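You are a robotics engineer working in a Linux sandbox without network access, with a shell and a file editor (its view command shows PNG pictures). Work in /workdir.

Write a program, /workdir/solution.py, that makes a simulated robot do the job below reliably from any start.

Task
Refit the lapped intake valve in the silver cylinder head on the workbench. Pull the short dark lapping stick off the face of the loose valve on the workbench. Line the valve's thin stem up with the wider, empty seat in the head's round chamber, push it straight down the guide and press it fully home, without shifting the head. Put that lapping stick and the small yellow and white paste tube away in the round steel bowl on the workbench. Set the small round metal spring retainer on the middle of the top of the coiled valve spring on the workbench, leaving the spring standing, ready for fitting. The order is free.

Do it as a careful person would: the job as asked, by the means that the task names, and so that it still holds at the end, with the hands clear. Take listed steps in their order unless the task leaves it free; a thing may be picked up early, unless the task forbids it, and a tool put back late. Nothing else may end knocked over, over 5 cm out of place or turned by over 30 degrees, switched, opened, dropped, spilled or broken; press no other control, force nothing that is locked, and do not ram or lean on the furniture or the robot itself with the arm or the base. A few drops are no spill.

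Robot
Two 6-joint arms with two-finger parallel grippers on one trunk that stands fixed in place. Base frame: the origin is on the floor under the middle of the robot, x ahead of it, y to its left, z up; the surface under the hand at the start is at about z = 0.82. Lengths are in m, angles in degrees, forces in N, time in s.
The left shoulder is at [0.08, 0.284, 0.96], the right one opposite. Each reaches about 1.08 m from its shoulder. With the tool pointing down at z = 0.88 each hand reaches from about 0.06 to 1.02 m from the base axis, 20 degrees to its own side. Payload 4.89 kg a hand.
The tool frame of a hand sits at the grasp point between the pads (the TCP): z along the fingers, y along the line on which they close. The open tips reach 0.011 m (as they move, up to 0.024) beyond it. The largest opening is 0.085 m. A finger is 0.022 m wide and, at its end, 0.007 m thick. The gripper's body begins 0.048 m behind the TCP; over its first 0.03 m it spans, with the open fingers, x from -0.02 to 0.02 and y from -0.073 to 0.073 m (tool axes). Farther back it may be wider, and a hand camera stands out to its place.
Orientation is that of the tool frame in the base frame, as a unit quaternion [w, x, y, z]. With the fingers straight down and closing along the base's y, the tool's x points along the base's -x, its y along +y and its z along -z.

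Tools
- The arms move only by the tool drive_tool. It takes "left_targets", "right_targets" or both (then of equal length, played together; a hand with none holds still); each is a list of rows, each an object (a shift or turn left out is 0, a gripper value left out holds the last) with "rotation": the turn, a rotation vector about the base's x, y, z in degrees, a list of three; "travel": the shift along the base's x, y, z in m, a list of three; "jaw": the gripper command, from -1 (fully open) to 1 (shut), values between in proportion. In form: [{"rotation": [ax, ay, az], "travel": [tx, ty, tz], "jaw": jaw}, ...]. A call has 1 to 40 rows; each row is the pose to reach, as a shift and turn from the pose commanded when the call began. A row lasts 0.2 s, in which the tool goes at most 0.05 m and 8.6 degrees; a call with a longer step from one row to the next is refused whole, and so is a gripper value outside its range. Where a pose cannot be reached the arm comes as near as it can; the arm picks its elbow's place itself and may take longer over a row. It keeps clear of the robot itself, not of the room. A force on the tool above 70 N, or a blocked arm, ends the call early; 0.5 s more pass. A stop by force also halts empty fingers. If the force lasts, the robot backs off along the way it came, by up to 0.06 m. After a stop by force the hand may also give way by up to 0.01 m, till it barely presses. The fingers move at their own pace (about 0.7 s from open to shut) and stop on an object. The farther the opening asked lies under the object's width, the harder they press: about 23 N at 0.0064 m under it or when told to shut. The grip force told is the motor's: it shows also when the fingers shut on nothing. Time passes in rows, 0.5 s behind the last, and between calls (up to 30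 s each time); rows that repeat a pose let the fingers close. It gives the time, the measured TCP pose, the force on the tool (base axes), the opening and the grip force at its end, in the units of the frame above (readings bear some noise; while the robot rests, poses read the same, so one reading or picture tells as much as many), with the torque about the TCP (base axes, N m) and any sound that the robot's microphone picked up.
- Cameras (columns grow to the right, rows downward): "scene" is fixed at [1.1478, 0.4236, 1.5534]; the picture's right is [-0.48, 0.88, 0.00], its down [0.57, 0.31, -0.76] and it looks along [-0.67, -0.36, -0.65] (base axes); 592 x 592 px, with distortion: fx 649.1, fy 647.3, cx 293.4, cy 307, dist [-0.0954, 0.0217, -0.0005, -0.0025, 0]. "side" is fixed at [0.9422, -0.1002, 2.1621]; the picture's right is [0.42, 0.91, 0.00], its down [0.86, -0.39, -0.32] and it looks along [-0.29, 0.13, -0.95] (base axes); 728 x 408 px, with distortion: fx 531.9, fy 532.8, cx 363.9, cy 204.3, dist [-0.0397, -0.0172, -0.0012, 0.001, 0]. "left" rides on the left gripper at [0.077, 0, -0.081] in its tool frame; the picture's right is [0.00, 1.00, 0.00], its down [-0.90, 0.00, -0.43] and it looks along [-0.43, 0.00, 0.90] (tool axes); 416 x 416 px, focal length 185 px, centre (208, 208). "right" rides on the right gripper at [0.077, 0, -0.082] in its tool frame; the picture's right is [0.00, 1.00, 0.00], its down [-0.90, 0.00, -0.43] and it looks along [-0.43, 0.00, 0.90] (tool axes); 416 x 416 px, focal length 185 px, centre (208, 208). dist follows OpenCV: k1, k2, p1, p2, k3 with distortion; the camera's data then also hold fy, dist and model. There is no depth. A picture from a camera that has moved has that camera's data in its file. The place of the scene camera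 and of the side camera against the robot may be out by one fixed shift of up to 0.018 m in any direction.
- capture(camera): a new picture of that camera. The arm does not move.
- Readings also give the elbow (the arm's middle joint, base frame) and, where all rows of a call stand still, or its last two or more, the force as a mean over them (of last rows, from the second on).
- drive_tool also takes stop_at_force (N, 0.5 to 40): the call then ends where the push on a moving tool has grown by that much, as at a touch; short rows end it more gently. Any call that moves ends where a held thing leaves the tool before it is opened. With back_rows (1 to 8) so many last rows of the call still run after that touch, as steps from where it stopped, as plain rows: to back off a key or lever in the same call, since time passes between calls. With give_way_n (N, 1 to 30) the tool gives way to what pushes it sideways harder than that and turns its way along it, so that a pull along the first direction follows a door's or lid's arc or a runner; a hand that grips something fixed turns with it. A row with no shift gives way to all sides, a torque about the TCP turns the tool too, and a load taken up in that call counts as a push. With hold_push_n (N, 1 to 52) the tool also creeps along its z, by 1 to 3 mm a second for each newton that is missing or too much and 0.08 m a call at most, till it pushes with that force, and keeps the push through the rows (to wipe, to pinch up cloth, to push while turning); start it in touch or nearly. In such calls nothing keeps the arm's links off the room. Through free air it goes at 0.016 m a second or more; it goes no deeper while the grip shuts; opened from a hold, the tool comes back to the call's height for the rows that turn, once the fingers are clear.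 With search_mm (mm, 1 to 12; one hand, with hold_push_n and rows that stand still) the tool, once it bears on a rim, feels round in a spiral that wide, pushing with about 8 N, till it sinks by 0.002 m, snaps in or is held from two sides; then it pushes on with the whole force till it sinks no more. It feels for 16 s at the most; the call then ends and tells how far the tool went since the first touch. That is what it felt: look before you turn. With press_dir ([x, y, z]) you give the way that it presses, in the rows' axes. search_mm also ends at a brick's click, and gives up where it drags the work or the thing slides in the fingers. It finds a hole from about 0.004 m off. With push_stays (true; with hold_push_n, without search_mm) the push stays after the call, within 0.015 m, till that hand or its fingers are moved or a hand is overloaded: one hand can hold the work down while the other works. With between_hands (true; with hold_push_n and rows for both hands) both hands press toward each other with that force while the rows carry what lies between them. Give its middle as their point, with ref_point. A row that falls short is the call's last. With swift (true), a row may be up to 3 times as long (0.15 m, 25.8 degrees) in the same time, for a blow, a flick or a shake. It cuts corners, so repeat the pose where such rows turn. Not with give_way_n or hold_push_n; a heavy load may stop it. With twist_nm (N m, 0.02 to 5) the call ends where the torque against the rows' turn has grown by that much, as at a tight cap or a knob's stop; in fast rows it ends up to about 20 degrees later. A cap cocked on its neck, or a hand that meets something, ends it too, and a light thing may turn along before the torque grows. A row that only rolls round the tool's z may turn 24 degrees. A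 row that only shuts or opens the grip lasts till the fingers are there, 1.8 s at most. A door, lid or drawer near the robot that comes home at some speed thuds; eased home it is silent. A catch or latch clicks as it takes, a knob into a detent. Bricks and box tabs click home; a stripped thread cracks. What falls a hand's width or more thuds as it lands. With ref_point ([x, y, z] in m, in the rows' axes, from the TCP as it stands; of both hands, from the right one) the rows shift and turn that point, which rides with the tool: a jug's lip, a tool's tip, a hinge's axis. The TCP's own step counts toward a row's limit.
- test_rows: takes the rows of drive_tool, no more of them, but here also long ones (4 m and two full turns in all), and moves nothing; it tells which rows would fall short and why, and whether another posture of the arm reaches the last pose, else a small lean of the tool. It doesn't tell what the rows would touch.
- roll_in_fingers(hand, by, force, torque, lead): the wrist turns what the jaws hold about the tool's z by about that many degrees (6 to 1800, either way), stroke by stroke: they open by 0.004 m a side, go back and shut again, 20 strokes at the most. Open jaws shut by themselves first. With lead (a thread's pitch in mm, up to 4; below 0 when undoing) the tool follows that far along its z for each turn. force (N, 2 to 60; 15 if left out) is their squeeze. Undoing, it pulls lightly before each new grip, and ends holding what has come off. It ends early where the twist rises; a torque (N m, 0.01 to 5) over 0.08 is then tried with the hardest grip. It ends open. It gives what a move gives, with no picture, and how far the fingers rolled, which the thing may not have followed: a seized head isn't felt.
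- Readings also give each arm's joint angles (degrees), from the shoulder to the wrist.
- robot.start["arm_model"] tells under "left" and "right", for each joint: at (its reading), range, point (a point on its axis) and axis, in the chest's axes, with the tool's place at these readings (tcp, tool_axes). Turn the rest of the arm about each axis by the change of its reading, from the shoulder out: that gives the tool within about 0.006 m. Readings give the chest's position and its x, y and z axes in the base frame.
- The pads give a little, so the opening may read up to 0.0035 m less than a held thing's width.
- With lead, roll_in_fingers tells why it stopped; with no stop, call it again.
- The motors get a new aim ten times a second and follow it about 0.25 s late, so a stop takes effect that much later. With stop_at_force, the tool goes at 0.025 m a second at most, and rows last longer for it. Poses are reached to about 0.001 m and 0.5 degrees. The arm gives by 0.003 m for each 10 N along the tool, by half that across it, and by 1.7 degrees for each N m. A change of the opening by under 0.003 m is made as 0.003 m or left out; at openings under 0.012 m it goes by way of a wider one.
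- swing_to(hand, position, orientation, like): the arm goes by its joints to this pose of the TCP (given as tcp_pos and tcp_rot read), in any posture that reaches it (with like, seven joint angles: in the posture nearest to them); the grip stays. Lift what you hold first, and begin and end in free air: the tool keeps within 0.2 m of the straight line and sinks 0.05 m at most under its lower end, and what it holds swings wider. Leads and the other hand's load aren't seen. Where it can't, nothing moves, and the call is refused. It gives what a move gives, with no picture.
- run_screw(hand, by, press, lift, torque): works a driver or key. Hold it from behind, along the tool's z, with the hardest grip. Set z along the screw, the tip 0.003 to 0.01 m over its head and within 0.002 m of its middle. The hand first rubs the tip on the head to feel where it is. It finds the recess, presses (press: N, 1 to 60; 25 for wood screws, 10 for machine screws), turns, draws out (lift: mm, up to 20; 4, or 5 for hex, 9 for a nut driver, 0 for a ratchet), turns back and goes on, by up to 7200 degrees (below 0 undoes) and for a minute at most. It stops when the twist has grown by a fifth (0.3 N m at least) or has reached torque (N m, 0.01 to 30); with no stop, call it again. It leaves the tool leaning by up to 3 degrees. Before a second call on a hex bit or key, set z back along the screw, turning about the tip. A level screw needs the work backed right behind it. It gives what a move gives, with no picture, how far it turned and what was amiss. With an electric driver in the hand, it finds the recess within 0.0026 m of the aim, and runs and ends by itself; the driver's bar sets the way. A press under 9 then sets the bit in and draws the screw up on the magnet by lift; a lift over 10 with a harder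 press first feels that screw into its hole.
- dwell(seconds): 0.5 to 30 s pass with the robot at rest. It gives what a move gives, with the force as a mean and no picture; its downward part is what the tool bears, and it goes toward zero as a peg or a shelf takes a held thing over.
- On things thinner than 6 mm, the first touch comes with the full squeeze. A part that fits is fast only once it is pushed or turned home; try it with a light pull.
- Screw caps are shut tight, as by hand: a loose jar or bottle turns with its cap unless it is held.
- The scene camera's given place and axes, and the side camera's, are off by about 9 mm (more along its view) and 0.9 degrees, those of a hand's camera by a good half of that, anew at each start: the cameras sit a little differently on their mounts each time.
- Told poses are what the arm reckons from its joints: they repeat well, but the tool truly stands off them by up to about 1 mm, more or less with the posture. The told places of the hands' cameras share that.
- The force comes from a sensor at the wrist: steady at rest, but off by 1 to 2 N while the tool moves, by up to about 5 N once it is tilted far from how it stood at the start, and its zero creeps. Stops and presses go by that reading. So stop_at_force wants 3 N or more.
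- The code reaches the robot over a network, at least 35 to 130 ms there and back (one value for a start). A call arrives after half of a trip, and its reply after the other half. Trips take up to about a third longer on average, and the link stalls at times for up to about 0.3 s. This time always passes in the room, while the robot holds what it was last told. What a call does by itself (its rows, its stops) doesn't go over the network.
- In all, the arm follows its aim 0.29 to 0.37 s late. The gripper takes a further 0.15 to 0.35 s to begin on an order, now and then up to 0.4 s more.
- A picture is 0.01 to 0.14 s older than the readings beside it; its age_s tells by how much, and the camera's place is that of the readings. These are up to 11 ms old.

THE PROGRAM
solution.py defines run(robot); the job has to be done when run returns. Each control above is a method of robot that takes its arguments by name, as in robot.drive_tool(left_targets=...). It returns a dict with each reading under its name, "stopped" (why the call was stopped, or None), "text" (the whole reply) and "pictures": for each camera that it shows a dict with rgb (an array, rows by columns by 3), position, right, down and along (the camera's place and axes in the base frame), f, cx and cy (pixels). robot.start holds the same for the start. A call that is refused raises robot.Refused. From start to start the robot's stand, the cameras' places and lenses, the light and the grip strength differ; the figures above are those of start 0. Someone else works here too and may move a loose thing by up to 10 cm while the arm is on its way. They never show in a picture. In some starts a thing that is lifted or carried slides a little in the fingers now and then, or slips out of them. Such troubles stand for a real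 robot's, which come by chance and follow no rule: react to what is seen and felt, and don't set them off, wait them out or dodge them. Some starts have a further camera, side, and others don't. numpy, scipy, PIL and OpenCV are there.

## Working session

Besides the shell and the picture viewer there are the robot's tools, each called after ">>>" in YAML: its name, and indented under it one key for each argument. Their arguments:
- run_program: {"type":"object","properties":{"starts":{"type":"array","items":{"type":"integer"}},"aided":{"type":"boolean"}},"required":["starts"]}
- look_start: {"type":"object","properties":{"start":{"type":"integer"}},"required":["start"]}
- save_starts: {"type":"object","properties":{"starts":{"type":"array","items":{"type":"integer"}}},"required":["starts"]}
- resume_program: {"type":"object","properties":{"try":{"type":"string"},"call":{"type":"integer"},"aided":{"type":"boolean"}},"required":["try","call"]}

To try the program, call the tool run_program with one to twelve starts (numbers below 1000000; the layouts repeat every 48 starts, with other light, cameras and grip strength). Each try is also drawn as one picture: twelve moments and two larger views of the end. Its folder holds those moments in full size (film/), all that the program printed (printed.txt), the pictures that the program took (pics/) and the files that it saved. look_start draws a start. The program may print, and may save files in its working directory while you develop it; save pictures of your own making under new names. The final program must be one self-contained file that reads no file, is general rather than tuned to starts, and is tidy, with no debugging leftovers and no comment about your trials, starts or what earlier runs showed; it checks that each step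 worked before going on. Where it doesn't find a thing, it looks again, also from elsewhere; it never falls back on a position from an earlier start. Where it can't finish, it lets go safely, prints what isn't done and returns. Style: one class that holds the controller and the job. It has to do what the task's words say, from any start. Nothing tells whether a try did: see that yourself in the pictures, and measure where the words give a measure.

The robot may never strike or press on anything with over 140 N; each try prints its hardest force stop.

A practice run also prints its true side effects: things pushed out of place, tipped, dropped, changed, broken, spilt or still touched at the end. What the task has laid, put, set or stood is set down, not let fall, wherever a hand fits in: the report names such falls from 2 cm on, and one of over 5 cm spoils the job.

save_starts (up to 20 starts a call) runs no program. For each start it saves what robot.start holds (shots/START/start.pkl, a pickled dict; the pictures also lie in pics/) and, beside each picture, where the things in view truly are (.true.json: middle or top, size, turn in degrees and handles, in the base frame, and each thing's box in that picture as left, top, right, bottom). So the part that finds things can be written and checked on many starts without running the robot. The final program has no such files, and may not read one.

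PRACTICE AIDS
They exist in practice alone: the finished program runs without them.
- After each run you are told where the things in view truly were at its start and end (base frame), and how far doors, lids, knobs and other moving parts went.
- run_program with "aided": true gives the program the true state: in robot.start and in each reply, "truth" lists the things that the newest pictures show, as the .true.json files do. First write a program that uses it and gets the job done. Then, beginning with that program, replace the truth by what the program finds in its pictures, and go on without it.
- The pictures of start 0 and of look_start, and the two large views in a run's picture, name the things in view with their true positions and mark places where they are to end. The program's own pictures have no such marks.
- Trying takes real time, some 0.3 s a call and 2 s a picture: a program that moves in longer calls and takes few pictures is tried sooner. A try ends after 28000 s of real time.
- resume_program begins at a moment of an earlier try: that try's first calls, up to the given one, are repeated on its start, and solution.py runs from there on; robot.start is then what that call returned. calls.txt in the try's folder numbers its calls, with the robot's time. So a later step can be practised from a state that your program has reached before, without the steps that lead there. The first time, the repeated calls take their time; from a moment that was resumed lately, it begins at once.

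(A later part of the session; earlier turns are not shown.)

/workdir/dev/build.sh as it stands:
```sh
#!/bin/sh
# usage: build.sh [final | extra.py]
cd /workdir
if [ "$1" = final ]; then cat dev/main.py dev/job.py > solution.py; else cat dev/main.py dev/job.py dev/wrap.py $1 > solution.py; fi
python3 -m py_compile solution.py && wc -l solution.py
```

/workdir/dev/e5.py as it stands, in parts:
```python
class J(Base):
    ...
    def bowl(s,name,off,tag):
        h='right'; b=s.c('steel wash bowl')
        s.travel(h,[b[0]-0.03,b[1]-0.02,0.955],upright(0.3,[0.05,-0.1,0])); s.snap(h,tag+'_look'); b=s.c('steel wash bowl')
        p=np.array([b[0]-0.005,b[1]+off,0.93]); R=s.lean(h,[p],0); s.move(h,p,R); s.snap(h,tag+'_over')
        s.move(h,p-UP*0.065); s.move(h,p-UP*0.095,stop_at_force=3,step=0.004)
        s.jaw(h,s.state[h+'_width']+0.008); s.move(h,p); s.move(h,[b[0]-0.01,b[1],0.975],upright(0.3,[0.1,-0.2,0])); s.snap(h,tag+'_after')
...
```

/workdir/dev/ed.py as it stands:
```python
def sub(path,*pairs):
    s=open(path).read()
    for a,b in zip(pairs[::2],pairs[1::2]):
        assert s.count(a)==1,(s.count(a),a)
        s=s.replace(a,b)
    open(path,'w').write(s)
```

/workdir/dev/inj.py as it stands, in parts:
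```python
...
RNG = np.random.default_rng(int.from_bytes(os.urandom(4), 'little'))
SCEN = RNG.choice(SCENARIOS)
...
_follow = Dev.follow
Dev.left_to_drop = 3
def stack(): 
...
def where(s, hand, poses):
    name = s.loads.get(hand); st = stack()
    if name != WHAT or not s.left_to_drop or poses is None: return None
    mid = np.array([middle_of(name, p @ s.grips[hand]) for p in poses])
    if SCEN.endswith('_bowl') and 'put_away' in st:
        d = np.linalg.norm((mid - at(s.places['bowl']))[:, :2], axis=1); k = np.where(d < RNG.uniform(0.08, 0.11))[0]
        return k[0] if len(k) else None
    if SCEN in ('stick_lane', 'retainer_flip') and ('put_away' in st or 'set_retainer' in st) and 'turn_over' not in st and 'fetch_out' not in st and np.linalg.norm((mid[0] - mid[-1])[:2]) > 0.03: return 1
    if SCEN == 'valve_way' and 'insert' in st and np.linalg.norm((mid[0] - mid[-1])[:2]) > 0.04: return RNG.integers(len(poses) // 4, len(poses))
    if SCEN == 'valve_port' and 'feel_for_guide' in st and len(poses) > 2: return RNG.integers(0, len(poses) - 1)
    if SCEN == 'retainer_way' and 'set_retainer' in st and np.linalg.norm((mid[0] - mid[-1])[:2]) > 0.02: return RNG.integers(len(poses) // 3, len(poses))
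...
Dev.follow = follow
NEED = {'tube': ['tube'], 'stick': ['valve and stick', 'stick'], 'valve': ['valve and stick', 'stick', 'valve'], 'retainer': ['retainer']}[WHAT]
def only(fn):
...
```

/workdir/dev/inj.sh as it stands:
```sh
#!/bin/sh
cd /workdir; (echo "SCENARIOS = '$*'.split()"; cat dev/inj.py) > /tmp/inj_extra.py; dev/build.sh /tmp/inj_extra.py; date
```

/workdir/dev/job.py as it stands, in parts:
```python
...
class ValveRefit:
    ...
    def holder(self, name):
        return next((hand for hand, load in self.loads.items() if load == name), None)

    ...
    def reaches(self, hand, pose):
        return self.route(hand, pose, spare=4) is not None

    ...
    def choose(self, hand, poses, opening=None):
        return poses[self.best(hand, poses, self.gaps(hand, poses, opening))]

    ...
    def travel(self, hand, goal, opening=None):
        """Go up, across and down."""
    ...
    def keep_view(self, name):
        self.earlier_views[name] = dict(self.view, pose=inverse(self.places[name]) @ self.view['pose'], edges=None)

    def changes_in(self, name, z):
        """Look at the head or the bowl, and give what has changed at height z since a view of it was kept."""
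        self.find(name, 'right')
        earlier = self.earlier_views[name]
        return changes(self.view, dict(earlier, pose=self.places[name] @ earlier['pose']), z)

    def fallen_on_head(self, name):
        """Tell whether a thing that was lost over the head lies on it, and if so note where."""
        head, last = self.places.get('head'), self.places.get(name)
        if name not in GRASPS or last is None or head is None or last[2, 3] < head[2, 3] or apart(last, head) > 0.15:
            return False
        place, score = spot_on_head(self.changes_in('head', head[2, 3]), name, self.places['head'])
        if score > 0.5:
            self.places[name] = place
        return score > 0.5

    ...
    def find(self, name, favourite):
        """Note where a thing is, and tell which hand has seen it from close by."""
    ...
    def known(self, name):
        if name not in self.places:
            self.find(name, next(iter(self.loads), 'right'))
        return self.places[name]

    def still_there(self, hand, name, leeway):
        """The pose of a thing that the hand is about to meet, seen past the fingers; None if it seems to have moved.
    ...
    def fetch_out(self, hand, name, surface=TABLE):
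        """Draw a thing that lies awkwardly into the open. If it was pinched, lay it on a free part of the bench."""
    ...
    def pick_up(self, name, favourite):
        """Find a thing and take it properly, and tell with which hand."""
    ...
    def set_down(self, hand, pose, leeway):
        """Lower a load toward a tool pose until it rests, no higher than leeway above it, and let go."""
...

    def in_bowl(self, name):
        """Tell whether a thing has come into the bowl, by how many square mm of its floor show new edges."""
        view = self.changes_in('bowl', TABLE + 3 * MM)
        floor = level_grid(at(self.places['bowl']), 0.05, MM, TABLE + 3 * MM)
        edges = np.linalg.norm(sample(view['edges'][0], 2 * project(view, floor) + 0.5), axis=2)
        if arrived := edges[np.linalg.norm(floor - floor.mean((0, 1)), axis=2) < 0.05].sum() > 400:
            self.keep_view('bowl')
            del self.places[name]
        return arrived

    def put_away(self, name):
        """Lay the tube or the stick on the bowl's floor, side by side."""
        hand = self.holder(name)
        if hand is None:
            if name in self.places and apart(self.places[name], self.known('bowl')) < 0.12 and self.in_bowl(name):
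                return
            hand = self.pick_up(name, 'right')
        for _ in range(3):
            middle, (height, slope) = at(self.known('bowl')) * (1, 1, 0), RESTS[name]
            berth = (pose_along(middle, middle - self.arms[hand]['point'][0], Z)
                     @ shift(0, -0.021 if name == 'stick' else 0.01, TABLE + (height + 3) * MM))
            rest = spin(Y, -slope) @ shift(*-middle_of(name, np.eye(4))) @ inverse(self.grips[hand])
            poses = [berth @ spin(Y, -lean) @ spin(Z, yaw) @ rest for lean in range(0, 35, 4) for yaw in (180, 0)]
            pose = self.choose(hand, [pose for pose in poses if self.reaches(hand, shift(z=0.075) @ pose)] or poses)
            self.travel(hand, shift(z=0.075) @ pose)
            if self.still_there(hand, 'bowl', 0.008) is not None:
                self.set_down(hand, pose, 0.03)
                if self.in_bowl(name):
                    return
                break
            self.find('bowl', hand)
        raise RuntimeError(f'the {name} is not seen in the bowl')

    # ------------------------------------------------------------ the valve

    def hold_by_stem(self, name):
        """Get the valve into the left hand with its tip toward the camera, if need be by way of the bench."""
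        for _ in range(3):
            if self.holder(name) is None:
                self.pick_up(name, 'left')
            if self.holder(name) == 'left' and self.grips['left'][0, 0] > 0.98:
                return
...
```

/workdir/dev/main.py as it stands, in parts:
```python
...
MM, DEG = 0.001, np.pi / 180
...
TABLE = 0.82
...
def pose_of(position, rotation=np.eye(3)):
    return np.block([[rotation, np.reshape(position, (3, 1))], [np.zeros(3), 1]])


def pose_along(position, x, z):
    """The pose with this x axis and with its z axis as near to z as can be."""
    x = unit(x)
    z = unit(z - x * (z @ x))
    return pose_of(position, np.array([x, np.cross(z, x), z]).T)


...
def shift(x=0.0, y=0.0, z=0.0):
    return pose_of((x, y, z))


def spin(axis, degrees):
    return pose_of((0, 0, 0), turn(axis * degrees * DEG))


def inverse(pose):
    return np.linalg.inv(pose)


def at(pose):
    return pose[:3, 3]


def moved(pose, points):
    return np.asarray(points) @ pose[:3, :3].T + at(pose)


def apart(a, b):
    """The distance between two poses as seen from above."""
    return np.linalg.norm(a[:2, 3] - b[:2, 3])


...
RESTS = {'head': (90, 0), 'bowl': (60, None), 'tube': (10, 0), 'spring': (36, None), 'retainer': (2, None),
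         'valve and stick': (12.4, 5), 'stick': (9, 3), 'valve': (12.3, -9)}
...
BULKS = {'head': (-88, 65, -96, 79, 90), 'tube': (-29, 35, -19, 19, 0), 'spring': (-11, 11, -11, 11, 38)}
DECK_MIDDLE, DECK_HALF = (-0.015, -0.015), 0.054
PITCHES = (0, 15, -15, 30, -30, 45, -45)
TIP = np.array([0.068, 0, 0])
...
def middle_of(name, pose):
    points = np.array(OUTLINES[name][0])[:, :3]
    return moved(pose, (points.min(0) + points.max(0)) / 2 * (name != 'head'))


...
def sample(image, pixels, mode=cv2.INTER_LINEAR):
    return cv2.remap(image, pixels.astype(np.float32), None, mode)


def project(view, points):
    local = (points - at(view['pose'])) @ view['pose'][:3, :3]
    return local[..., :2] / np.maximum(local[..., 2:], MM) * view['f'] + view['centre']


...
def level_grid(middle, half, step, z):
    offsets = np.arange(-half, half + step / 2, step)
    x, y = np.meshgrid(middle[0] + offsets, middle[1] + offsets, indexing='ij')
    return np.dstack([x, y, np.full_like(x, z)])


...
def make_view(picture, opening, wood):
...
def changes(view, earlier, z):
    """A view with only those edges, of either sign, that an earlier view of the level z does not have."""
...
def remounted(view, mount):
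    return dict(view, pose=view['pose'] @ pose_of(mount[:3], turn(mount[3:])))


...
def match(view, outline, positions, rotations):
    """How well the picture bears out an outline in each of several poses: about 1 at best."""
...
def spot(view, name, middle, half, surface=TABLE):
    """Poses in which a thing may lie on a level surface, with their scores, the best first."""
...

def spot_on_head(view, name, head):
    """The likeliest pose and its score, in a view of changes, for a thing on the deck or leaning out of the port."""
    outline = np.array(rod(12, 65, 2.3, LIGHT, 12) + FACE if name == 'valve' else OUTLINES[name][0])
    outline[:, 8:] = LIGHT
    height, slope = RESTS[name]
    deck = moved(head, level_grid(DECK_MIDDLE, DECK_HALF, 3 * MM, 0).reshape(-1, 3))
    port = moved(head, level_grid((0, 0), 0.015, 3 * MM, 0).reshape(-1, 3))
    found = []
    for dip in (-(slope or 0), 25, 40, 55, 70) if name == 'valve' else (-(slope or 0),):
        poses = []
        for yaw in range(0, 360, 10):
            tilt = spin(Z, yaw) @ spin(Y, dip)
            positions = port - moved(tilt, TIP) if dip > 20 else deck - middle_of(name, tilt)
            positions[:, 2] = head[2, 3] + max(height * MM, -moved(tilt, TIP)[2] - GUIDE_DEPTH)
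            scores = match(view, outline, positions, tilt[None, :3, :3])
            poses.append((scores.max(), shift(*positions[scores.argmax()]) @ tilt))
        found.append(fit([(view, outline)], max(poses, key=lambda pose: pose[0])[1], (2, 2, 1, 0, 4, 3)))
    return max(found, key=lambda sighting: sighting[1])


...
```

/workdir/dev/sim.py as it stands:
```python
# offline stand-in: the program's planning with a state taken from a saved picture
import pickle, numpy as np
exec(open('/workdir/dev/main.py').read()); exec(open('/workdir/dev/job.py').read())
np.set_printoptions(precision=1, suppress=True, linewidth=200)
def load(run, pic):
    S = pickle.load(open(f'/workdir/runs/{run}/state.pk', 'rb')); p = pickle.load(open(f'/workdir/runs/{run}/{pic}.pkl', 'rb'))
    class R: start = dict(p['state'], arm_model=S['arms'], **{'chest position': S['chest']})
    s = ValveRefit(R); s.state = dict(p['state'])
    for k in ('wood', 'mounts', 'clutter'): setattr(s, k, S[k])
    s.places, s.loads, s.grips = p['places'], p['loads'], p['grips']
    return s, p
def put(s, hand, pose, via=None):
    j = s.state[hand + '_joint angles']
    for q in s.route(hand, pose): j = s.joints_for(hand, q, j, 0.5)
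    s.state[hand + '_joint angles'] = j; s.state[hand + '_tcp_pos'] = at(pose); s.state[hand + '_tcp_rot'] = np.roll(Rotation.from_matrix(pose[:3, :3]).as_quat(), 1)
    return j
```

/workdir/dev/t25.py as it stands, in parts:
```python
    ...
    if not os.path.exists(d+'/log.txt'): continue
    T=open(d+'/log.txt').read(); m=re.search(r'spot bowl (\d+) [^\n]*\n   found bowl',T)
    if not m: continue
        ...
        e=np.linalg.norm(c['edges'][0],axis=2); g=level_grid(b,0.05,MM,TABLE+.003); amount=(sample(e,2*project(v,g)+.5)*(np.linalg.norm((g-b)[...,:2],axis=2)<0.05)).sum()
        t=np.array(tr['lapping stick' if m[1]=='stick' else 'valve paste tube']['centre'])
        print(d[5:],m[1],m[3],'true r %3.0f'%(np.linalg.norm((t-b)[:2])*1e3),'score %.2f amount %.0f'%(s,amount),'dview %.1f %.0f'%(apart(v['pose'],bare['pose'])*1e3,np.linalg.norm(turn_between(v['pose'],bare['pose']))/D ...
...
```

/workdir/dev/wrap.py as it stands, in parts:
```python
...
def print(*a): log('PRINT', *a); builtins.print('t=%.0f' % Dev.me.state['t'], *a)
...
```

View /workdir/pics/a.png

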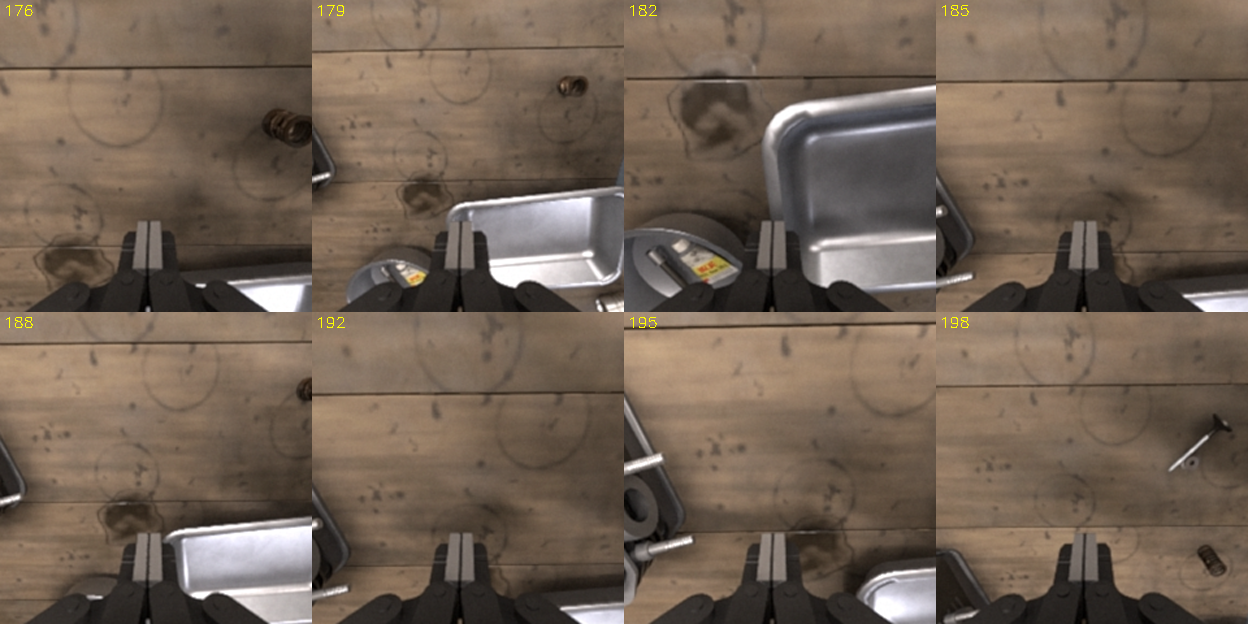

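```bash
cd /workdir && python3 - <<'E'
import glob,cv2,json,numpy as np
ims=[]
for n in (201,204,219,222,236,239):
    im=cv2.imread(f'runs/018_start5025/pics/{n}_left.png')[90:270,118:298]; im=cv2.resize(im,None,fx=1.8,fy=1.8,interpolation=cv2.INTER_CUBIC); cv2.putText(im,str(n),(3,15),0,.5,(0,255,255)); ims.append(im)
cv2.imwrite('pics/a.png',np.vstack([np.hstack(ims[0::2]),np.hstack(ims[1::2])]))
E
```

```text
(no output)
```

View /workdir/pics/a.png

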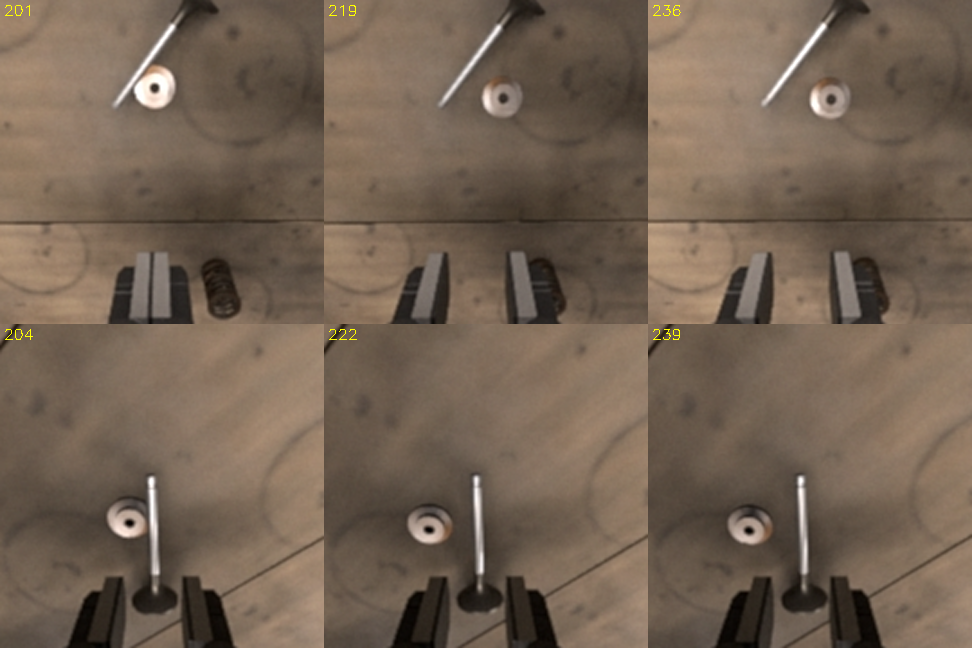

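```bash
cd /workdir && python3 - <<'E'
import glob,re
for f in sorted(glob.glob('runs/*/log.txt')):
    L=open(f).read().split('\n')
    for i,l in enumerate(L):
        if 'PRINT' in l and ('slipped' in l or 'injected' in l) and ('tube' in l or 'the stick' in l):
            nxt=[m for m in L[i+1:i+120] if re.match(r'(in_bowl|   -> |pick_up|put_away)',m)][:3]
            mv=[m.split('->')[1].strip() for m in L[i+1:i+150] if 'MOVED' in m and (('tube' in m) if 'tube' in l else 'stick' in m)][:1]
            if 'slipped' in l or any('True' in m for m in nxt): print(f[5:-8], l[15:45], '|', [m.strip() for m in nxt], mv)
E
```

```text
012_start8 the tube slipped out of the ri | ['put_away tube', 'in_bowl right tube', '-> False'] ['[0.833, 0.003, 0.906] -8.0 88']
012_start8 the stick slipped out of the r | ['-> True', '-> True', 'put_away stick'] ['[0.682, -0.001, 0.828] -19.0 92']
013_start17 the tube slipped out of the ri | ['put_away tube', 'in_bowl right tube', '-> True'] ['[0.83, -0.137, 0.829] -2.0 87']
013_start18 the tube slipped out of the ri | ['put_away tube', 'put_away tube', 'in_bowl right tube'] ['[0.54, -0.218, 0.829] 20.0 87']
013_start18 the tube slipped out of the ri | ['put_away tube', 'in_bowl right tube', '-> False'] ['[0.83, -0.032, 0.829] -18.0 87']
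015_start34 the tube slipped out of the ri | [] []
017_start39 the tube slipped out of the ri | ['put_away tube', 'pick_up tube right', '-> False'] ['[0.838, -0.105, 0.829] 46.0 87']
017_start42 the tube slipped out of the ri | ['put_away tube', 'pick_up tube right', '-> False'] ['[0.578, -0.282, 0.829] 10.0 87']
017_start42 the tube slipped out of the ri | ['put_away tube', 'pick_up tube right', '-> False'] ['[0.751, -0.28, 0.829] -34.0 87']
```

```bash
cd /workdir && cp dev/job.py dev/job_v4.py && cp dev/main.py dev/main_v4.py && cd dev && python3 - <<'E'
from ed import sub
sub('main.py',
'''def spot_on_head(view, name, head):
    """The likeliest pose and its score, in a view of changes, for a thing on the deck or leaning out of the port."""
''',
'''def spot_fallen(view, name, level, half, dips=()):
    """The likeliest pose and its score, in a view of changes, for a thing that has fallen onto a raised level.

    It lies within a square about the level's origin or, at one of the dips, leans out of the head's port.
    """
''',
"""    deck = moved(head, level_grid(DECK_MIDDLE, DECK_HALF, 3 * MM, 0).reshape(-1, 3))
    port = moved(head, level_grid((0, 0), 0.015, 3 * MM, 0).reshape(-1, 3))
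    found = []
    for dip in (-(slope or 0), 25, 40, 55, 70) if name == 'valve' else (-(slope or 0),):
""",
"""    square = moved(level, level_grid((0, 0), half, 3 * MM, 0).reshape(-1, 3))
    port = moved(level, level_grid(-DECK_MIDDLE, 0.015, 3 * MM, 0).reshape(-1, 3))
    found = []
    for dip in (-(slope or 0), *dips):
""",
"""            positions = port - moved(tilt, TIP) if dip > 20 else deck - middle_of(name, tilt)
            positions[:, 2] = head[2, 3] + max""",
"""            positions = port - moved(tilt, TIP) if dip in dips else square - middle_of(name, tilt)
            positions[:, 2] = level[2, 3] + max""",
"""DECK_MIDDLE, DECK_HALF = (-0.015, -0.015), 0.054
""",
"""DECK_MIDDLE, DECK_HALF = np.array([-0.015, -0.015, 0]), 0.054
BOWL_FLOOR = TABLE + 0.003
""")
sub('job.py',
"""        place, score = spot_on_head(self.changes_in('head', head[2, 3]), name, self.places['head'])
""",
"""        view, dips = self.changes_in('head', head[2, 3]), (25, 40, 55, 70) if name == 'valve' else ()
        place, score = spot_fallen(view, name, self.places['head'] @ shift(*DECK_MIDDLE), DECK_HALF, dips)
""")
E
cd .. && cat > dev/t30.py <<'E'
exec(open('/workdir/dev/sim.py').read())
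import glob,re
def V(f):
    p=pickle.load(open(f,'rb')); v=remounted(make_view(p,p['state']['right_width'],p['wood']),p['mount']); return v,p
for r in sorted(glob.glob('runs/017_*')):
    L=open(r+'/log.txt').read().split('\n'); pics=[]; last=None
    for l in L:
        if m:=re.match(r'\s+pic (\d+)',l): last=m[1]
        if l.startswith('   found bowl'): pics.append(last)
    kept=pics[0]; out=[]; todo=['tube','stick']
    for n in pics[1:]:
        (v,p),(e,pe)=V(f'{r}/{n}.pkl'),V(f'{r}/{kept}.pkl')
        b=spot(v,'bowl',at(p['places']['bowl']),0.03)[0][0]; be=spot(e,'bowl',at(p['places']['bowl']),0.03)[0][0]
        c=changes(v,dict(e,pose=b@inverse(be)@e['pose']),BOWL_FLOOR)
        name=todo[0]; T=p['truth'][{'tube':'valve paste tube','stick':'lapping stick'}[name]]
        pose,s=spot_fallen(c,name,shift(*at(b)[:2],BOWL_FLOOR),0.03)
        inside=np.linalg.norm(np.array(T['centre'][:2])-at(b)[:2])<0.05
        out.append('%s %s %.2f d %s yaw %.0f/%.0f'%(name,'in' if inside else 'OUT',s,((middle_of(name,pose)-T['centre'])*1e3)[:2],np.arctan2(pose[1,0],pose[0,0])/DEG,T['yaw']))
        if inside: kept=n; todo.pop(0)
        if not todo: break
    print(r[-2:],' | '.join(out))
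E
python3 dev/t30.py
```

```text
37 tube in 0.60 d [-1.9 -1.4] yaw -151/40 | stick in 0.79 d [-0.8 -0.9] yaw 31/120
38 tube in 0.45 d [5.7 2.3] yaw -149/40 | stick in 0.79 d [-0.4 -0.8] yaw 30/120
39 tube in 0.52 d [2.8 0.9] yaw 30/-141 | stick in 0.81 d [-0.7 -1.1] yaw 32/121
40 tube in 0.67 d [-1.7 -2.6] yaw -151/39 | stick in 0.83 d [-0.1 -1.6] yaw 29/119
41 tube in 0.63 d [-2.6 -1.2] yaw -151/39 | stick in 0.83 d [-0.7 -1.2] yaw 31/120
42 tube in 0.56 d [-1.7 -1.9] yaw -152/39 | stick in 0.71 d [ 0.3 -1.2] yaw 30/119
43 tube in 0.66 d [-2.1 -2.2] yaw -151/40 | stick in 0.85 d [ 0.5 -2.2] yaw 30/120
44 tube in 0.65 d [-2.1 -1.5] yaw -151/40 | stick in 0.83 d [-0.4 -0.6] yaw 30/120
45 tube in 0.67 d [-1.1 -1.8] yaw -150/40 | stick in 0.84 d [ 0.5 -2. ] yaw 30/119
46 tube in 0.66 d [-1.3 -2.4] yaw -149/40 | stick in 0.85 d [ 0.1 -1.2] yaw 30/120
```

```bash
cd /workdir/dev && python3 - <<'E'
s=open('job.py').read()
a=s.index("    def in_bowl(self, name):"); b=s.index("    # ------------------------------------------------------------ the valve")
s=s[:a]+'''    def in_bowl(self, name):
        """Tell whether a thing has come into the bowl, by how many square mm of its floor show new edges."""
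        view = self.changes_in('bowl', BOWL_FLOOR)
        floor = level_grid(at(self.places['bowl']), 0.05, MM, BOWL_FLOOR)
        middle = floor.mean((0, 1))
        edges = np.linalg.norm(sample(view['edges'][0], 2 * project(view, floor) + 0.5), axis=2)
        if arrived := edges[np.linalg.norm(floor - middle, axis=2) < 0.05].sum() > 400:
            self.places[name] = spot_fallen(view, name, pose_of(middle), 0.03)[0]
        return arrived

    def lay_in_bowl(self, hand, name):
        """Set the tube or the stick down on its own side of the bowl's floor."""
        for _ in range(3):
            middle, (height, slope) = at(self.known('bowl')) * (1, 1, 0), RESTS[name]
            berth = (pose_along(middle, middle - self.arms[hand]['point'][0], Z)
                     @ shift(0, -0.021 if name == 'stick' else 0.01, BOWL_FLOOR + height * MM))
            rest = spin(Y, -slope) @ shift(*-middle_of(name, np.eye(4))) @ inverse(self.grips[hand])
            poses = [berth @ spin(Y, -lean) @ spin(Z, yaw) @ rest for lean in range(0, 35, 4) for yaw in (180, 0)]
            pose = self.choose(hand, [pose for pose in poses if self.reaches(hand, shift(z=0.075) @ pose)] or poses)
            self.travel(hand, shift(z=0.075) @ pose)
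            if self.still_there(hand, 'bowl', 0.008) is not None:
                self.set_down(hand, pose, 0.03)
                return
            self.find('bowl', hand)
        raise RuntimeError('the bowl does not stay in its place')

    def put_away(self, name):
        """Put a thing in the bowl. If it has fallen in, it is taken out and laid in properly."""
        last = self.places.get(name)
        there = last is not None and apart(last, self.known('bowl')) < 0.12 and self.in_bowl(name)
        if not there or last[2, 3] > BOWL_FLOOR + 0.04:
            if there:
                self.fetch_out('right', name, BOWL_FLOOR)
            self.lay_in_bowl(self.holder(name) or self.pick_up(name, 'right'), name)
            if not self.in_bowl(name):
                raise RuntimeError(f'the {name} is not seen in the bowl')
        self.keep_view('bowl')

'''+s[b:]
open('job.py','w').write(s)
from ed import sub
sub('inj.py',
"""    if SCEN.endswith('_bowl') and 'put_away' in st:
""",
"""    if SCEN.endswith('_in') and 'lay_in_bowl' in st and 'set_down' not in st:
        d = np.linalg.norm((mid - at(s.places['bowl']))[:, :2], axis=1); k = np.where(d < RNG.uniform(0.025, 0.07))[0]
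        return k[0] if len(k) else None
    if SCEN.endswith('_bowl') and 'put_away' in st:
""",
"Dev.left_to_drop = 3","Dev.left_to_drop = 2",
"'stick': ['valve and stick', 'stick']","'stick': ['tube', 'valve and stick', 'stick']")
E
cd .. && dev/inj.sh tube_in stick_in
```

```text
1416 solution.py
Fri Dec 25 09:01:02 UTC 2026
```

>>> run_program:
  starts: [0,1,2,3,4,5,6,7]
  aided: true

```text
start 0: the program ran to its end; ended at 325 s after 141 calls; force stops 0; side effects: none; picture: runs/019_start0/film.png
truly, at the start (base frame, m): intake valve middle [0.585, 0.1, 0.835], turned -136.0 degrees; intake valve guide top [0.624, -0.058, 0.834], turned 15.0 degrees; lapping stick middle [0.648, 0.076, 0.829], turned -136.0 degrees; steel wash bowl middle [0.83, 0.06, 0.85], turned -90.0 degrees; valve paste tube middle [0.529, -0.22, 0.829], turned 10.0 degrees; spring retainer middle [0.43, 0.24, 0.823], turned -90.0 degrees; valve spring middle [0.55, 0.28, 0.838], turned -90.0 degrees; exhaust valve middle [0.63, -0.083, 0.867], turned 15.0 degrees; cylinder head middle [0.615, -0.069, 0.865], turned 15.0 degrees; tube cap middle [0.499, -0.22, 0.83], turned 10.0 degrees; wire brush middle [0.658, -0.309, 0.828], turned -110.0 degrees; cotton rag middle [0.578, 0.476, 0.821], its own corners [[0.47, 0.583, 0.822], [0.471, 0.367, 0.822], [0.689, 0.368, 0.821], [0.685, 0.588, 0.822]], 98% lying open; steel valve tray middle [0.75, 0.26, 0.842], turned -84.0 degrees
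truly, at the end (base frame, m): intake valve middle [0.467, 0.161, 0.827], turned -54.0 degrees; intake valve guide top [0.624, -0.058, 0.834], turned 15.0 degrees; lapping stick middle [0.808, 0.073, 0.832], turned 143.0 degrees; steel wash bowl middle [0.83, 0.06, 0.85], turned -90.0 degrees; valve paste tube middle [0.83, 0.069, 0.833], turned 52.0 degrees; spring retainer middle [0.43, 0.24, 0.823], turned -90.0 degrees; valve spring middle [0.55, 0.28, 0.838], turned -90.0 degrees; bottle cap middle [0.35, -0.7, 1.019], turned -90.0 degrees; labelled petrol bottle middle [0.35, -0.7, 0.921], turned -90.0 degrees; paint brush middle [0.55, -0.58, 0.827], turned -70.0 degrees; cotton rag middle [0.578, 0.476, 0.821], its own corners [[0.47, 0.583, 0.822], [0.471, 0.367, 0.822], [0.689, 0.368, 0.821], [0.685, 0.588, 0.822]], 98% lying open; wire brush middle [0.658, -0.309, 0.828], turned -110.0 degrees
truly, parts that move: left workbench drawer slides from 0 (shut) to 320 (open) mm: 0 at the start, 0 to 0 on the way, 0 at the end
scenario stick_in
t=284 Trouble: injected drop of the stick.
t=296 Trouble: a place is out of the right hand's reach.
t=325 All is done.

start 1: the program ran to its end; ended at 377 s after 171 calls; force stops 0; side effects: none; picture: runs/019_start1/film.png
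truly, at the start (base frame, m): intake valve middle [0.585, 0.0, 0.835], turned -136.0 degrees; intake valve guide top [0.624, -0.158, 0.834], turned 15.0 degrees; lapping stick middle [0.648, -0.024, 0.829], turned -136.0 degrees; steel wash bowl middle [0.83, -0.04, 0.85], turned -90.0 degrees; valve paste tube middle [0.529, -0.32, 0.829], turned 10.0 degrees; spring retainer middle [0.43, 0.14, 0.823], turned -90.0 degrees; valve spring middle [0.55, 0.18, 0.838], turned -90.0 degrees; exhaust valve middle [0.63, -0.183, 0.867], turned 15.0 degrees; cylinder head middle [0.615, -0.169, 0.865], turned 15.0 degrees; steel valve tray middle [0.75, 0.16, 0.842], turned -84.0 degrees; tube cap middle [0.499, -0.32, 0.83], turned 10.0 degrees; cotton rag middle [0.578, 0.376, 0.821], its own corners [[0.47, 0.483, 0.822], [0.471, 0.267, 0.822], [0.689, 0.268, 0.821], [0.685, 0.488, 0.822]], 98% lying open; wire brush middle [0.658, -0.409, 0.828], turned -110.0 degrees
truly, at the end (base frame, m): intake valve middle [0.466, 0.061, 0.828], turned -53.0 degrees; intake valve guide top [0.624, -0.158, 0.834], turned 15.0 degrees; lapping stick middle [0.784, -0.045, 0.855], turned -11.0 degrees; steel wash bowl middle [0.83, -0.04, 0.85], turned -90.0 degrees; valve paste tube middle [0.829, -0.032, 0.833], turned 38.0 degrees; spring retainer middle [0.43, 0.14, 0.823], turned -90.0 degrees; valve spring middle [0.55, 0.18, 0.838], turned -90.0 degrees; labelled petrol bottle middle [0.35, -0.8, 0.921], turned -90.0 degrees; cotton rag middle [0.578, 0.376, 0.821], its own corners [[0.47, 0.483, 0.822], [0.471, 0.267, 0.822], [0.689, 0.268, 0.821], [0.685, 0.488, 0.822]], 98% lying open; paint brush middle [0.55, -0.68, 0.827], turned -70.0 degrees; wire brush middle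 [0.658, -0.409, 0.828], turned -110.0 degrees
scenario stick_in
t=201 Trouble: the tube slipped out of the right hand.
t=324 Trouble: injected drop of the stick.
t=346 Trouble: the right hand cannot get at the stick.
t=377 All is done.

start 2: the program ran to its end; ended at 368 s after 159 calls; force stops 0; side effects: bench paste tube was dropped, not set down; valve paste tube was let fall 7 cm into its place; picture: runs/019_start2/film.png
truly, at the start (base frame, m): intake valve middle [0.585, 0.05, 0.835], turned -136.0 degrees; intake valve guide top [0.624, -0.108, 0.834], turned 15.0 degrees; lapping stick middle [0.648, 0.026, 0.829], turned -136.0 degrees; steel wash bowl middle [0.83, 0.01, 0.85], turned -90.0 degrees; valve paste tube middle [0.529, -0.27, 0.829], turned 10.0 degrees; spring retainer middle [0.43, 0.19, 0.823], turned -90.0 degrees; valve spring middle [0.55, 0.23, 0.838], turned -90.0 degrees; exhaust valve middle [0.63, -0.133, 0.867], turned 15.0 degrees; cylinder head middle [0.615, -0.119, 0.865], turned 15.0 degrees; tube cap middle [0.499, -0.27, 0.83], turned 10.0 degrees; steel valve tray middle [0.75, 0.21, 0.842], turned -84.0 degrees; cotton rag middle [0.578, 0.426, 0.821], its own corners [[0.47, 0.532, 0.822], [0.471, 0.317, 0.822], [0.689, 0.318, 0.821], [0.685, 0.538, 0.822]], 98% lying open; wire brush middle [0.658, -0.359, 0.828], turned -110.0 degrees
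truly, at the end (base frame, m): intake valve middle [0.585, 0.05, 0.835], turned -136.0 degrees; intake valve guide top [0.624, -0.108, 0.834], turned 15.0 degrees; lapping stick middle [0.648, 0.026, 0.829], turned -136.0 degrees; steel wash bowl middle [0.83, 0.012, 0.85], turned -90.0 degrees; valve paste tube middle [0.827, 0.023, 0.833], turned 40.0 degrees; spring retainer middle [0.43, 0.19, 0.823], turned -90.0 degrees; valve spring middle [0.55, 0.23, 0.838], turned -90.0 degrees; bottle cap middle [0.35, -0.75, 1.019], turned -90.0 degrees; labelled petrol bottle middle [0.35, -0.75, 0.921], turned -90.0 degrees; cotton rag middle [0.578, 0.426, 0.821], its own corners [[0.47, 0.532, 0.822], [0.471, 0.317, 0.822], [0.689, 0.318, 0.821], [0.685, 0.538, 0.822]], 98% lying open; paint brush middle [0.55, -0.63, 0.827], turned -70.0 degrees; wire brush middle [0.658, -0.359, 0.828], turned -110.0 degrees
truly, parts that move: left workbench drawer slides from 0 (shut) to 320 (open) mm: 0 at the start, 0 to 0 on the way, 0 at the end
scenario tube_in
t=215 Trouble: injected drop of the tube.
t=279 Trouble: injected drop of the tube.
t=368 All is done.

start 3: the program ran to its end; ended at 266 s after 109 calls; force stops 0; side effects: bench paste tube was dropped, not set down; valve paste tube was let fall 6 cm into its place; picture: runs/019_start3/film.png
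truly, at the start (base frame, m): intake valve middle [0.585, 0.1, 0.835], turned -136.0 degrees; intake valve guide top [0.624, -0.058, 0.834], turned 15.0 degrees; lapping stick middle [0.648, 0.076, 0.829], turned -136.0 degrees; steel wash bowl middle [0.83, 0.06, 0.85], turned -90.0 degrees; valve paste tube middle [0.529, -0.22, 0.829], turned 10.0 degrees; spring retainer middle [0.43, 0.24, 0.823], turned -90.0 degrees; valve spring middle [0.55, 0.28, 0.838], turned -90.0 degrees; exhaust valve middle [0.63, -0.083, 0.867], turned 15.0 degrees; cylinder head middle [0.615, -0.069, 0.865], turned 15.0 degrees; tube cap middle [0.499, -0.22, 0.83], turned 10.0 degrees; cotton rag middle [0.578, 0.476, 0.821], its own corners [[0.47, 0.583, 0.822], [0.471, 0.367, 0.822], [0.689, 0.368, 0.821], [0.685, 0.588, 0.822]], 98% lying open; steel valve tray middle [0.75, 0.26, 0.842], turned -84.0 degrees
truly, at the end (base frame, m): intake valve middle [0.585, 0.1, 0.835], turned -136.0 degrees; intake valve guide top [0.624, -0.058, 0.834], turned 15.0 degrees; lapping stick middle [0.648, 0.076, 0.829], turned -136.0 degrees; steel wash bowl middle [0.83, 0.06, 0.85], turned -90.0 degrees; valve paste tube middle [0.829, 0.076, 0.833], turned -16.0 degrees; spring retainer middle [0.43, 0.24, 0.823], turned -90.0 degrees; valve spring middle [0.55, 0.28, 0.838], turned -90.0 degrees; bottle cap middle [0.35, -0.7, 1.019], turned -90.0 degrees; labelled petrol bottle middle [0.35, -0.7, 0.921], turned -90.0 degrees; paint brush middle [0.55, -0.58, 0.827], turned -70.0 degrees; cotton rag middle [0.578, 0.476, 0.821], its own corners [[0.47, 0.583, 0.822], [0.471, 0.367, 0.822], [0.689, 0.368, 0.821], [0.685, 0.588, 0.822]], 98% lying open; wire brush middle [0.658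, -0.309, 0.828], turned -110.0 degrees
truly, parts that move: left workbench drawer slides from 0 (shut) to 320 (open) mm: 0 at the start, 0 to 0 on the way, 0 at the end
scenario tube_in
t=216 Trouble: injected drop of the tube.
t=246 Trouble: the right hand cannot get at the tube.
t=266 All is done.

start 4: the program ran to its end; ended at 1146 s after 676 calls; force stops 1, the hardest at 70 N; side effects: none; picture: runs/019_start4/film.png
truly, at the start (base frame, m): intake valve middle [0.585, 0.0, 0.835], turned -136.0 degrees; lapping stick middle [0.648, -0.024, 0.829], turned -136.0 degrees; steel wash bowl middle [0.83, -0.04, 0.85], turned -90.0 degrees; valve paste tube middle [0.529, -0.32, 0.829], turned 10.0 degrees; spring retainer middle [0.43, 0.14, 0.823], turned -90.0 degrees; valve spring middle [0.55, 0.18, 0.838], turned -90.0 degrees; exhaust valve middle [0.63, -0.183, 0.867], turned 15.0 degrees; cylinder head middle [0.615, -0.169, 0.865], turned 15.0 degrees; tube cap middle [0.499, -0.32, 0.83], turned 10.0 degrees; wire brush middle [0.658, -0.409, 0.828], turned -110.0 degrees; steel valve tray middle [0.75, 0.16, 0.842], turned -84.0 degrees; cotton rag middle [0.578, 0.376, 0.821], its own corners [[0.47, 0.482, 0.822], [0.471, 0.267, 0.822], [0.689, 0.268, 0.821], [0.685, 0.488, 0.822]], 98% lying open
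truly, at the end (base frame, m): intake valve middle [0.466, 0.06, 0.827], turned -54.0 degrees; intake valve guide top [0.624, -0.158, 0.834], turned 15.0 degrees; lapping stick middle [0.804, -0.044, 0.832], turned 7.0 degrees; steel wash bowl middle [0.829, -0.04, 0.85], turned -90.0 degrees; valve paste tube middle [0.666, -0.303, 0.835], turned 172.0 degrees; spring retainer middle [0.43, 0.14, 0.823], turned -90.0 degrees; valve spring middle [0.55, 0.18, 0.838], turned -90.0 degrees; bottle cap middle [0.35, -0.8, 1.019], turned -90.0 degrees; labelled petrol bottle middle [0.35, -0.8, 0.921], turned -90.0 degrees; cotton rag middle [0.578, 0.376, 0.821], its own corners [[0.47, 0.482, 0.822], [0.471, 0.267, 0.822], [0.689, 0.268, 0.821], [0.685, 0.488, 0.822]], 98% lying open; paint brush middle [0.55, -0.68, 0.827], turned -70.0 degrees; wire brush middle [0.659, -0.409, 0.828], turned -111.0 degrees; tube cap middle [0.638, -0.309, 0.828], turned 171.0 degrees
truly, parts that move: left workbench drawer slides from 0 (shut) to 320 (open) mm: 0 at the start, 0 to 0 on the way, 0 at the end
scenario stick_in
t=212 Trouble: the tube slipped out of the right hand.
t=237 Trouble: stopped in row 6 (right hand): the force on the tool passed its limit at 70 N (the readings are from after the stop); the commanded pose is now the measured one.
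t=356 Trouble: the tube was not found.
t=467 Trouble: the tube was not found.
t=626 Trouble: the tube was not found.
t=761 Trouble: the tube was not found.
t=922 Trouble: the tube was not found.
t=1040 Trouble: the tube was not found.
t=1095 Trouble: injected drop of the stick.
t=1116 Trouble: the right hand cannot get at the stick.
t=1146 Not done: the paste tube is not in the bowl.

start 5: the program ran to its end; ended at 241 s after 101 calls; force stops 0; side effects: bench paste tube was dropped, not set down; valve paste tube was let fall 6 cm into its place; picture: runs/019_start5/film.png
truly, at the start (base frame, m): intake valve middle [0.585, 0.05, 0.835], turned -136.0 degrees; intake valve guide top [0.624, -0.108, 0.834], turned 15.0 degrees; lapping stick middle [0.648, 0.026, 0.829], turned -136.0 degrees; steel wash bowl middle [0.83, 0.01, 0.85], turned -90.0 degrees; valve paste tube middle [0.529, -0.27, 0.829], turned 10.0 degrees; spring retainer middle [0.43, 0.19, 0.823], turned -90.0 degrees; valve spring middle [0.55, 0.23, 0.838], turned -90.0 degrees; exhaust valve middle [0.63, -0.133, 0.867], turned 15.0 degrees; cylinder head middle [0.615, -0.119, 0.865], turned 15.0 degrees; tube cap middle [0.499, -0.27, 0.83], turned 10.0 degrees; cotton rag middle [0.578, 0.426, 0.821], its own corners [[0.47, 0.532, 0.822], [0.471, 0.317, 0.822], [0.689, 0.318, 0.821], [0.685, 0.538, 0.822]], 98% lying open; steel valve tray middle [0.75, 0.21, 0.842], turned -84.0 degrees; wire brush middle [0.658, -0.359, 0.828], turned -110.0 degrees
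truly, at the end (base frame, m): intake valve middle [0.585, 0.05, 0.835], turned -136.0 degrees; lapping stick middle [0.648, 0.026, 0.829], turned -136.0 degrees; steel wash bowl middle [0.831, 0.009, 0.85], turned -90.0 degrees; valve paste tube middle [0.837, 0.029, 0.833], turned -24.0 degrees; spring retainer middle [0.43, 0.19, 0.823], turned -90.0 degrees; valve spring middle [0.55, 0.23, 0.838], turned -90.0 degrees; bottle cap middle [0.35, -0.75, 1.019], turned -90.0 degrees; labelled petrol bottle middle [0.35, -0.75, 0.921], turned -90.0 degrees; cotton rag middle [0.578, 0.426, 0.821], its own corners [[0.47, 0.532, 0.822], [0.471, 0.317, 0.822], [0.689, 0.318, 0.821], [0.685, 0.538, 0.822]], 98% lying open; paint brush middle [0.55, -0.63, 0.827], turned -70.0 degrees; wire brush middle [0.658, -0.359, 0.828], turned -110.0 degrees
truly, parts that move: left workbench drawer slides from 0 (shut) to 320 (open) mm: 0 at the start, 0 to 0 on the way, 0 at the end
scenario tube_in
t=211 Trouble: injected drop of the tube.
t=224 Trouble: a place is out of the right hand's reach.
t=241 All is done.

start 6: the program ran to its end; ended at 266 s after 109 calls; force stops 0; side effects: none; picture: runs/019_start6/film.png
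truly, at the start (base frame, m): intake valve middle [0.585, 0.1, 0.835], turned -136.0 degrees; intake valve guide top [0.624, -0.058, 0.834], turned 15.0 degrees; lapping stick middle [0.648, 0.076, 0.829], turned -136.0 degrees; steel wash bowl middle [0.83, 0.06, 0.85], turned -90.0 degrees; valve paste tube middle [0.529, -0.22, 0.829], turned 10.0 degrees; spring retainer middle [0.43, 0.24, 0.823], turned -90.0 degrees; valve spring middle [0.55, 0.28, 0.838], turned -90.0 degrees; exhaust valve middle [0.63, -0.083, 0.867], turned 15.0 degrees; cylinder head middle [0.615, -0.069, 0.865], turned 15.0 degrees; tube cap middle [0.499, -0.22, 0.83], turned 10.0 degrees; steel valve tray middle [0.75, 0.26, 0.842], turned -84.0 degrees; cotton rag middle [0.578, 0.476, 0.821], its own corners [[0.47, 0.582, 0.822], [0.471, 0.367, 0.822], [0.689, 0.368, 0.821], [0.685, 0.588, 0.822]], 98% lying open; wire brush middle [0.658, -0.309, 0.828], turned -110.0 degrees; torch middle [0.88, 0.47, 0.842], turned -75.0 degrees
truly, at the end (base frame, m): intake valve middle [0.585, 0.1, 0.835], turned -136.0 degrees; intake valve guide top [0.624, -0.058, 0.834], turned 15.0 degrees; lapping stick middle [0.648, 0.076, 0.829], turned -136.0 degrees; steel wash bowl middle [0.832, 0.058, 0.85], turned -90.0 degrees; valve paste tube middle [0.835, 0.074, 0.833], turned -161.0 degrees; spring retainer middle [0.43, 0.24, 0.823], turned -90.0 degrees; valve spring middle [0.55, 0.28, 0.838], turned -90.0 degrees; bottle cap middle [0.35, -0.7, 1.019], turned -90.0 degrees; labelled petrol bottle middle [0.35, -0.7, 0.921], turned -90.0 degrees; paint brush middle [0.55, -0.58, 0.827], turned -70.0 degrees; cotton rag middle [0.578, 0.476, 0.821], its own corners [[0.47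, 0.582, 0.822], [0.471, 0.367, 0.822], [0.689, 0.368, 0.821], [0.685, 0.588, 0.822]], 98% lying open; wire brush middle [0.658, -0.309, 0.828], turned -110.0 degrees
truly, parts that move: left workbench drawer slides from 0 (shut) to 320 (open) mm: 0 at the start, 0 to 0 on the way, 0 at the end
scenario tube_in
t=215 Trouble: injected drop of the tube.
t=244 Trouble: the right hand cannot get at the tube.
t=266 All is done.

start 7: the program ran to its end; ended at 263 s after 108 calls; force stops 0; side effects: none; picture: runs/019_start7/film.png
truly, at the start (base frame, m): intake valve middle [0.585, 0.0, 0.835], turned -136.0 degrees; intake valve guide top [0.624, -0.158, 0.834], turned 15.0 degrees; lapping stick middle [0.648, -0.024, 0.829], turned -136.0 degrees; steel wash bowl middle [0.83, -0.04, 0.85], turned -90.0 degrees; valve paste tube middle [0.529, -0.32, 0.829], turned 10.0 degrees; spring retainer middle [0.43, 0.14, 0.823], turned -90.0 degrees; valve spring middle [0.55, 0.18, 0.838], turned -90.0 degrees; exhaust valve middle [0.63, -0.183, 0.867], turned 15.0 degrees; cylinder head middle [0.615, -0.169, 0.865], turned 15.0 degrees; tube cap middle [0.499, -0.32, 0.83], turned 10.0 degrees; wire brush middle [0.658, -0.409, 0.828], turned -110.0 degrees; cotton rag middle [0.578, 0.376, 0.821], its own corners [[0.47, 0.482, 0.822], [0.471, 0.267, 0.822], [0.689, 0.268, 0.821], [0.685, 0.488, 0.822]], 98% lying open; steel valve tray middle [0.75, 0.16, 0.842], turned -84.0 degrees
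truly, at the end (base frame, m): intake valve middle [0.585, 0.0, 0.835], turned -136.0 degrees; lapping stick middle [0.648, -0.024, 0.829], turned -136.0 degrees; steel wash bowl middle [0.833, -0.042, 0.85], turned -88.0 degrees; valve paste tube middle [0.841, -0.026, 0.834], turned -96.0 degrees; spring retainer middle [0.43, 0.14, 0.823], turned -90.0 degrees; valve spring middle [0.55, 0.18, 0.838], turned -90.0 degrees; bottle cap middle [0.35, -0.8, 1.019], turned -90.0 degrees; labelled petrol bottle middle [0.35, -0.8, 0.921], turned -90.0 degrees; cotton rag middle [0.578, 0.376, 0.821], its own corners [[0.47, 0.482, 0.822], [0.471, 0.267, 0.822], [0.689, 0.268, 0.821], [0.685, 0.488, 0.822]], 98% lying open; paint brush middle [0.55, -0.68, 0.827], turned -70.0 degrees; wire brush middle [0.658, -0.409, 0.828], turned -110.0 degrees
truly, parts that move: right workbench drawer slides from 0 (shut) to 320 (open) mm: 0 at the start, 0 to 0 on the way, 0 at the end; left workbench drawer slides from 0 (shut) to 320 (open) mm: 0 at the start, 0 to 0 on the way, 0 at the end
scenario tube_in
t=215 Trouble: injected drop of the tube.
t=243 Trouble: the right hand cannot get at the tube.
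t=263 All is done.
```

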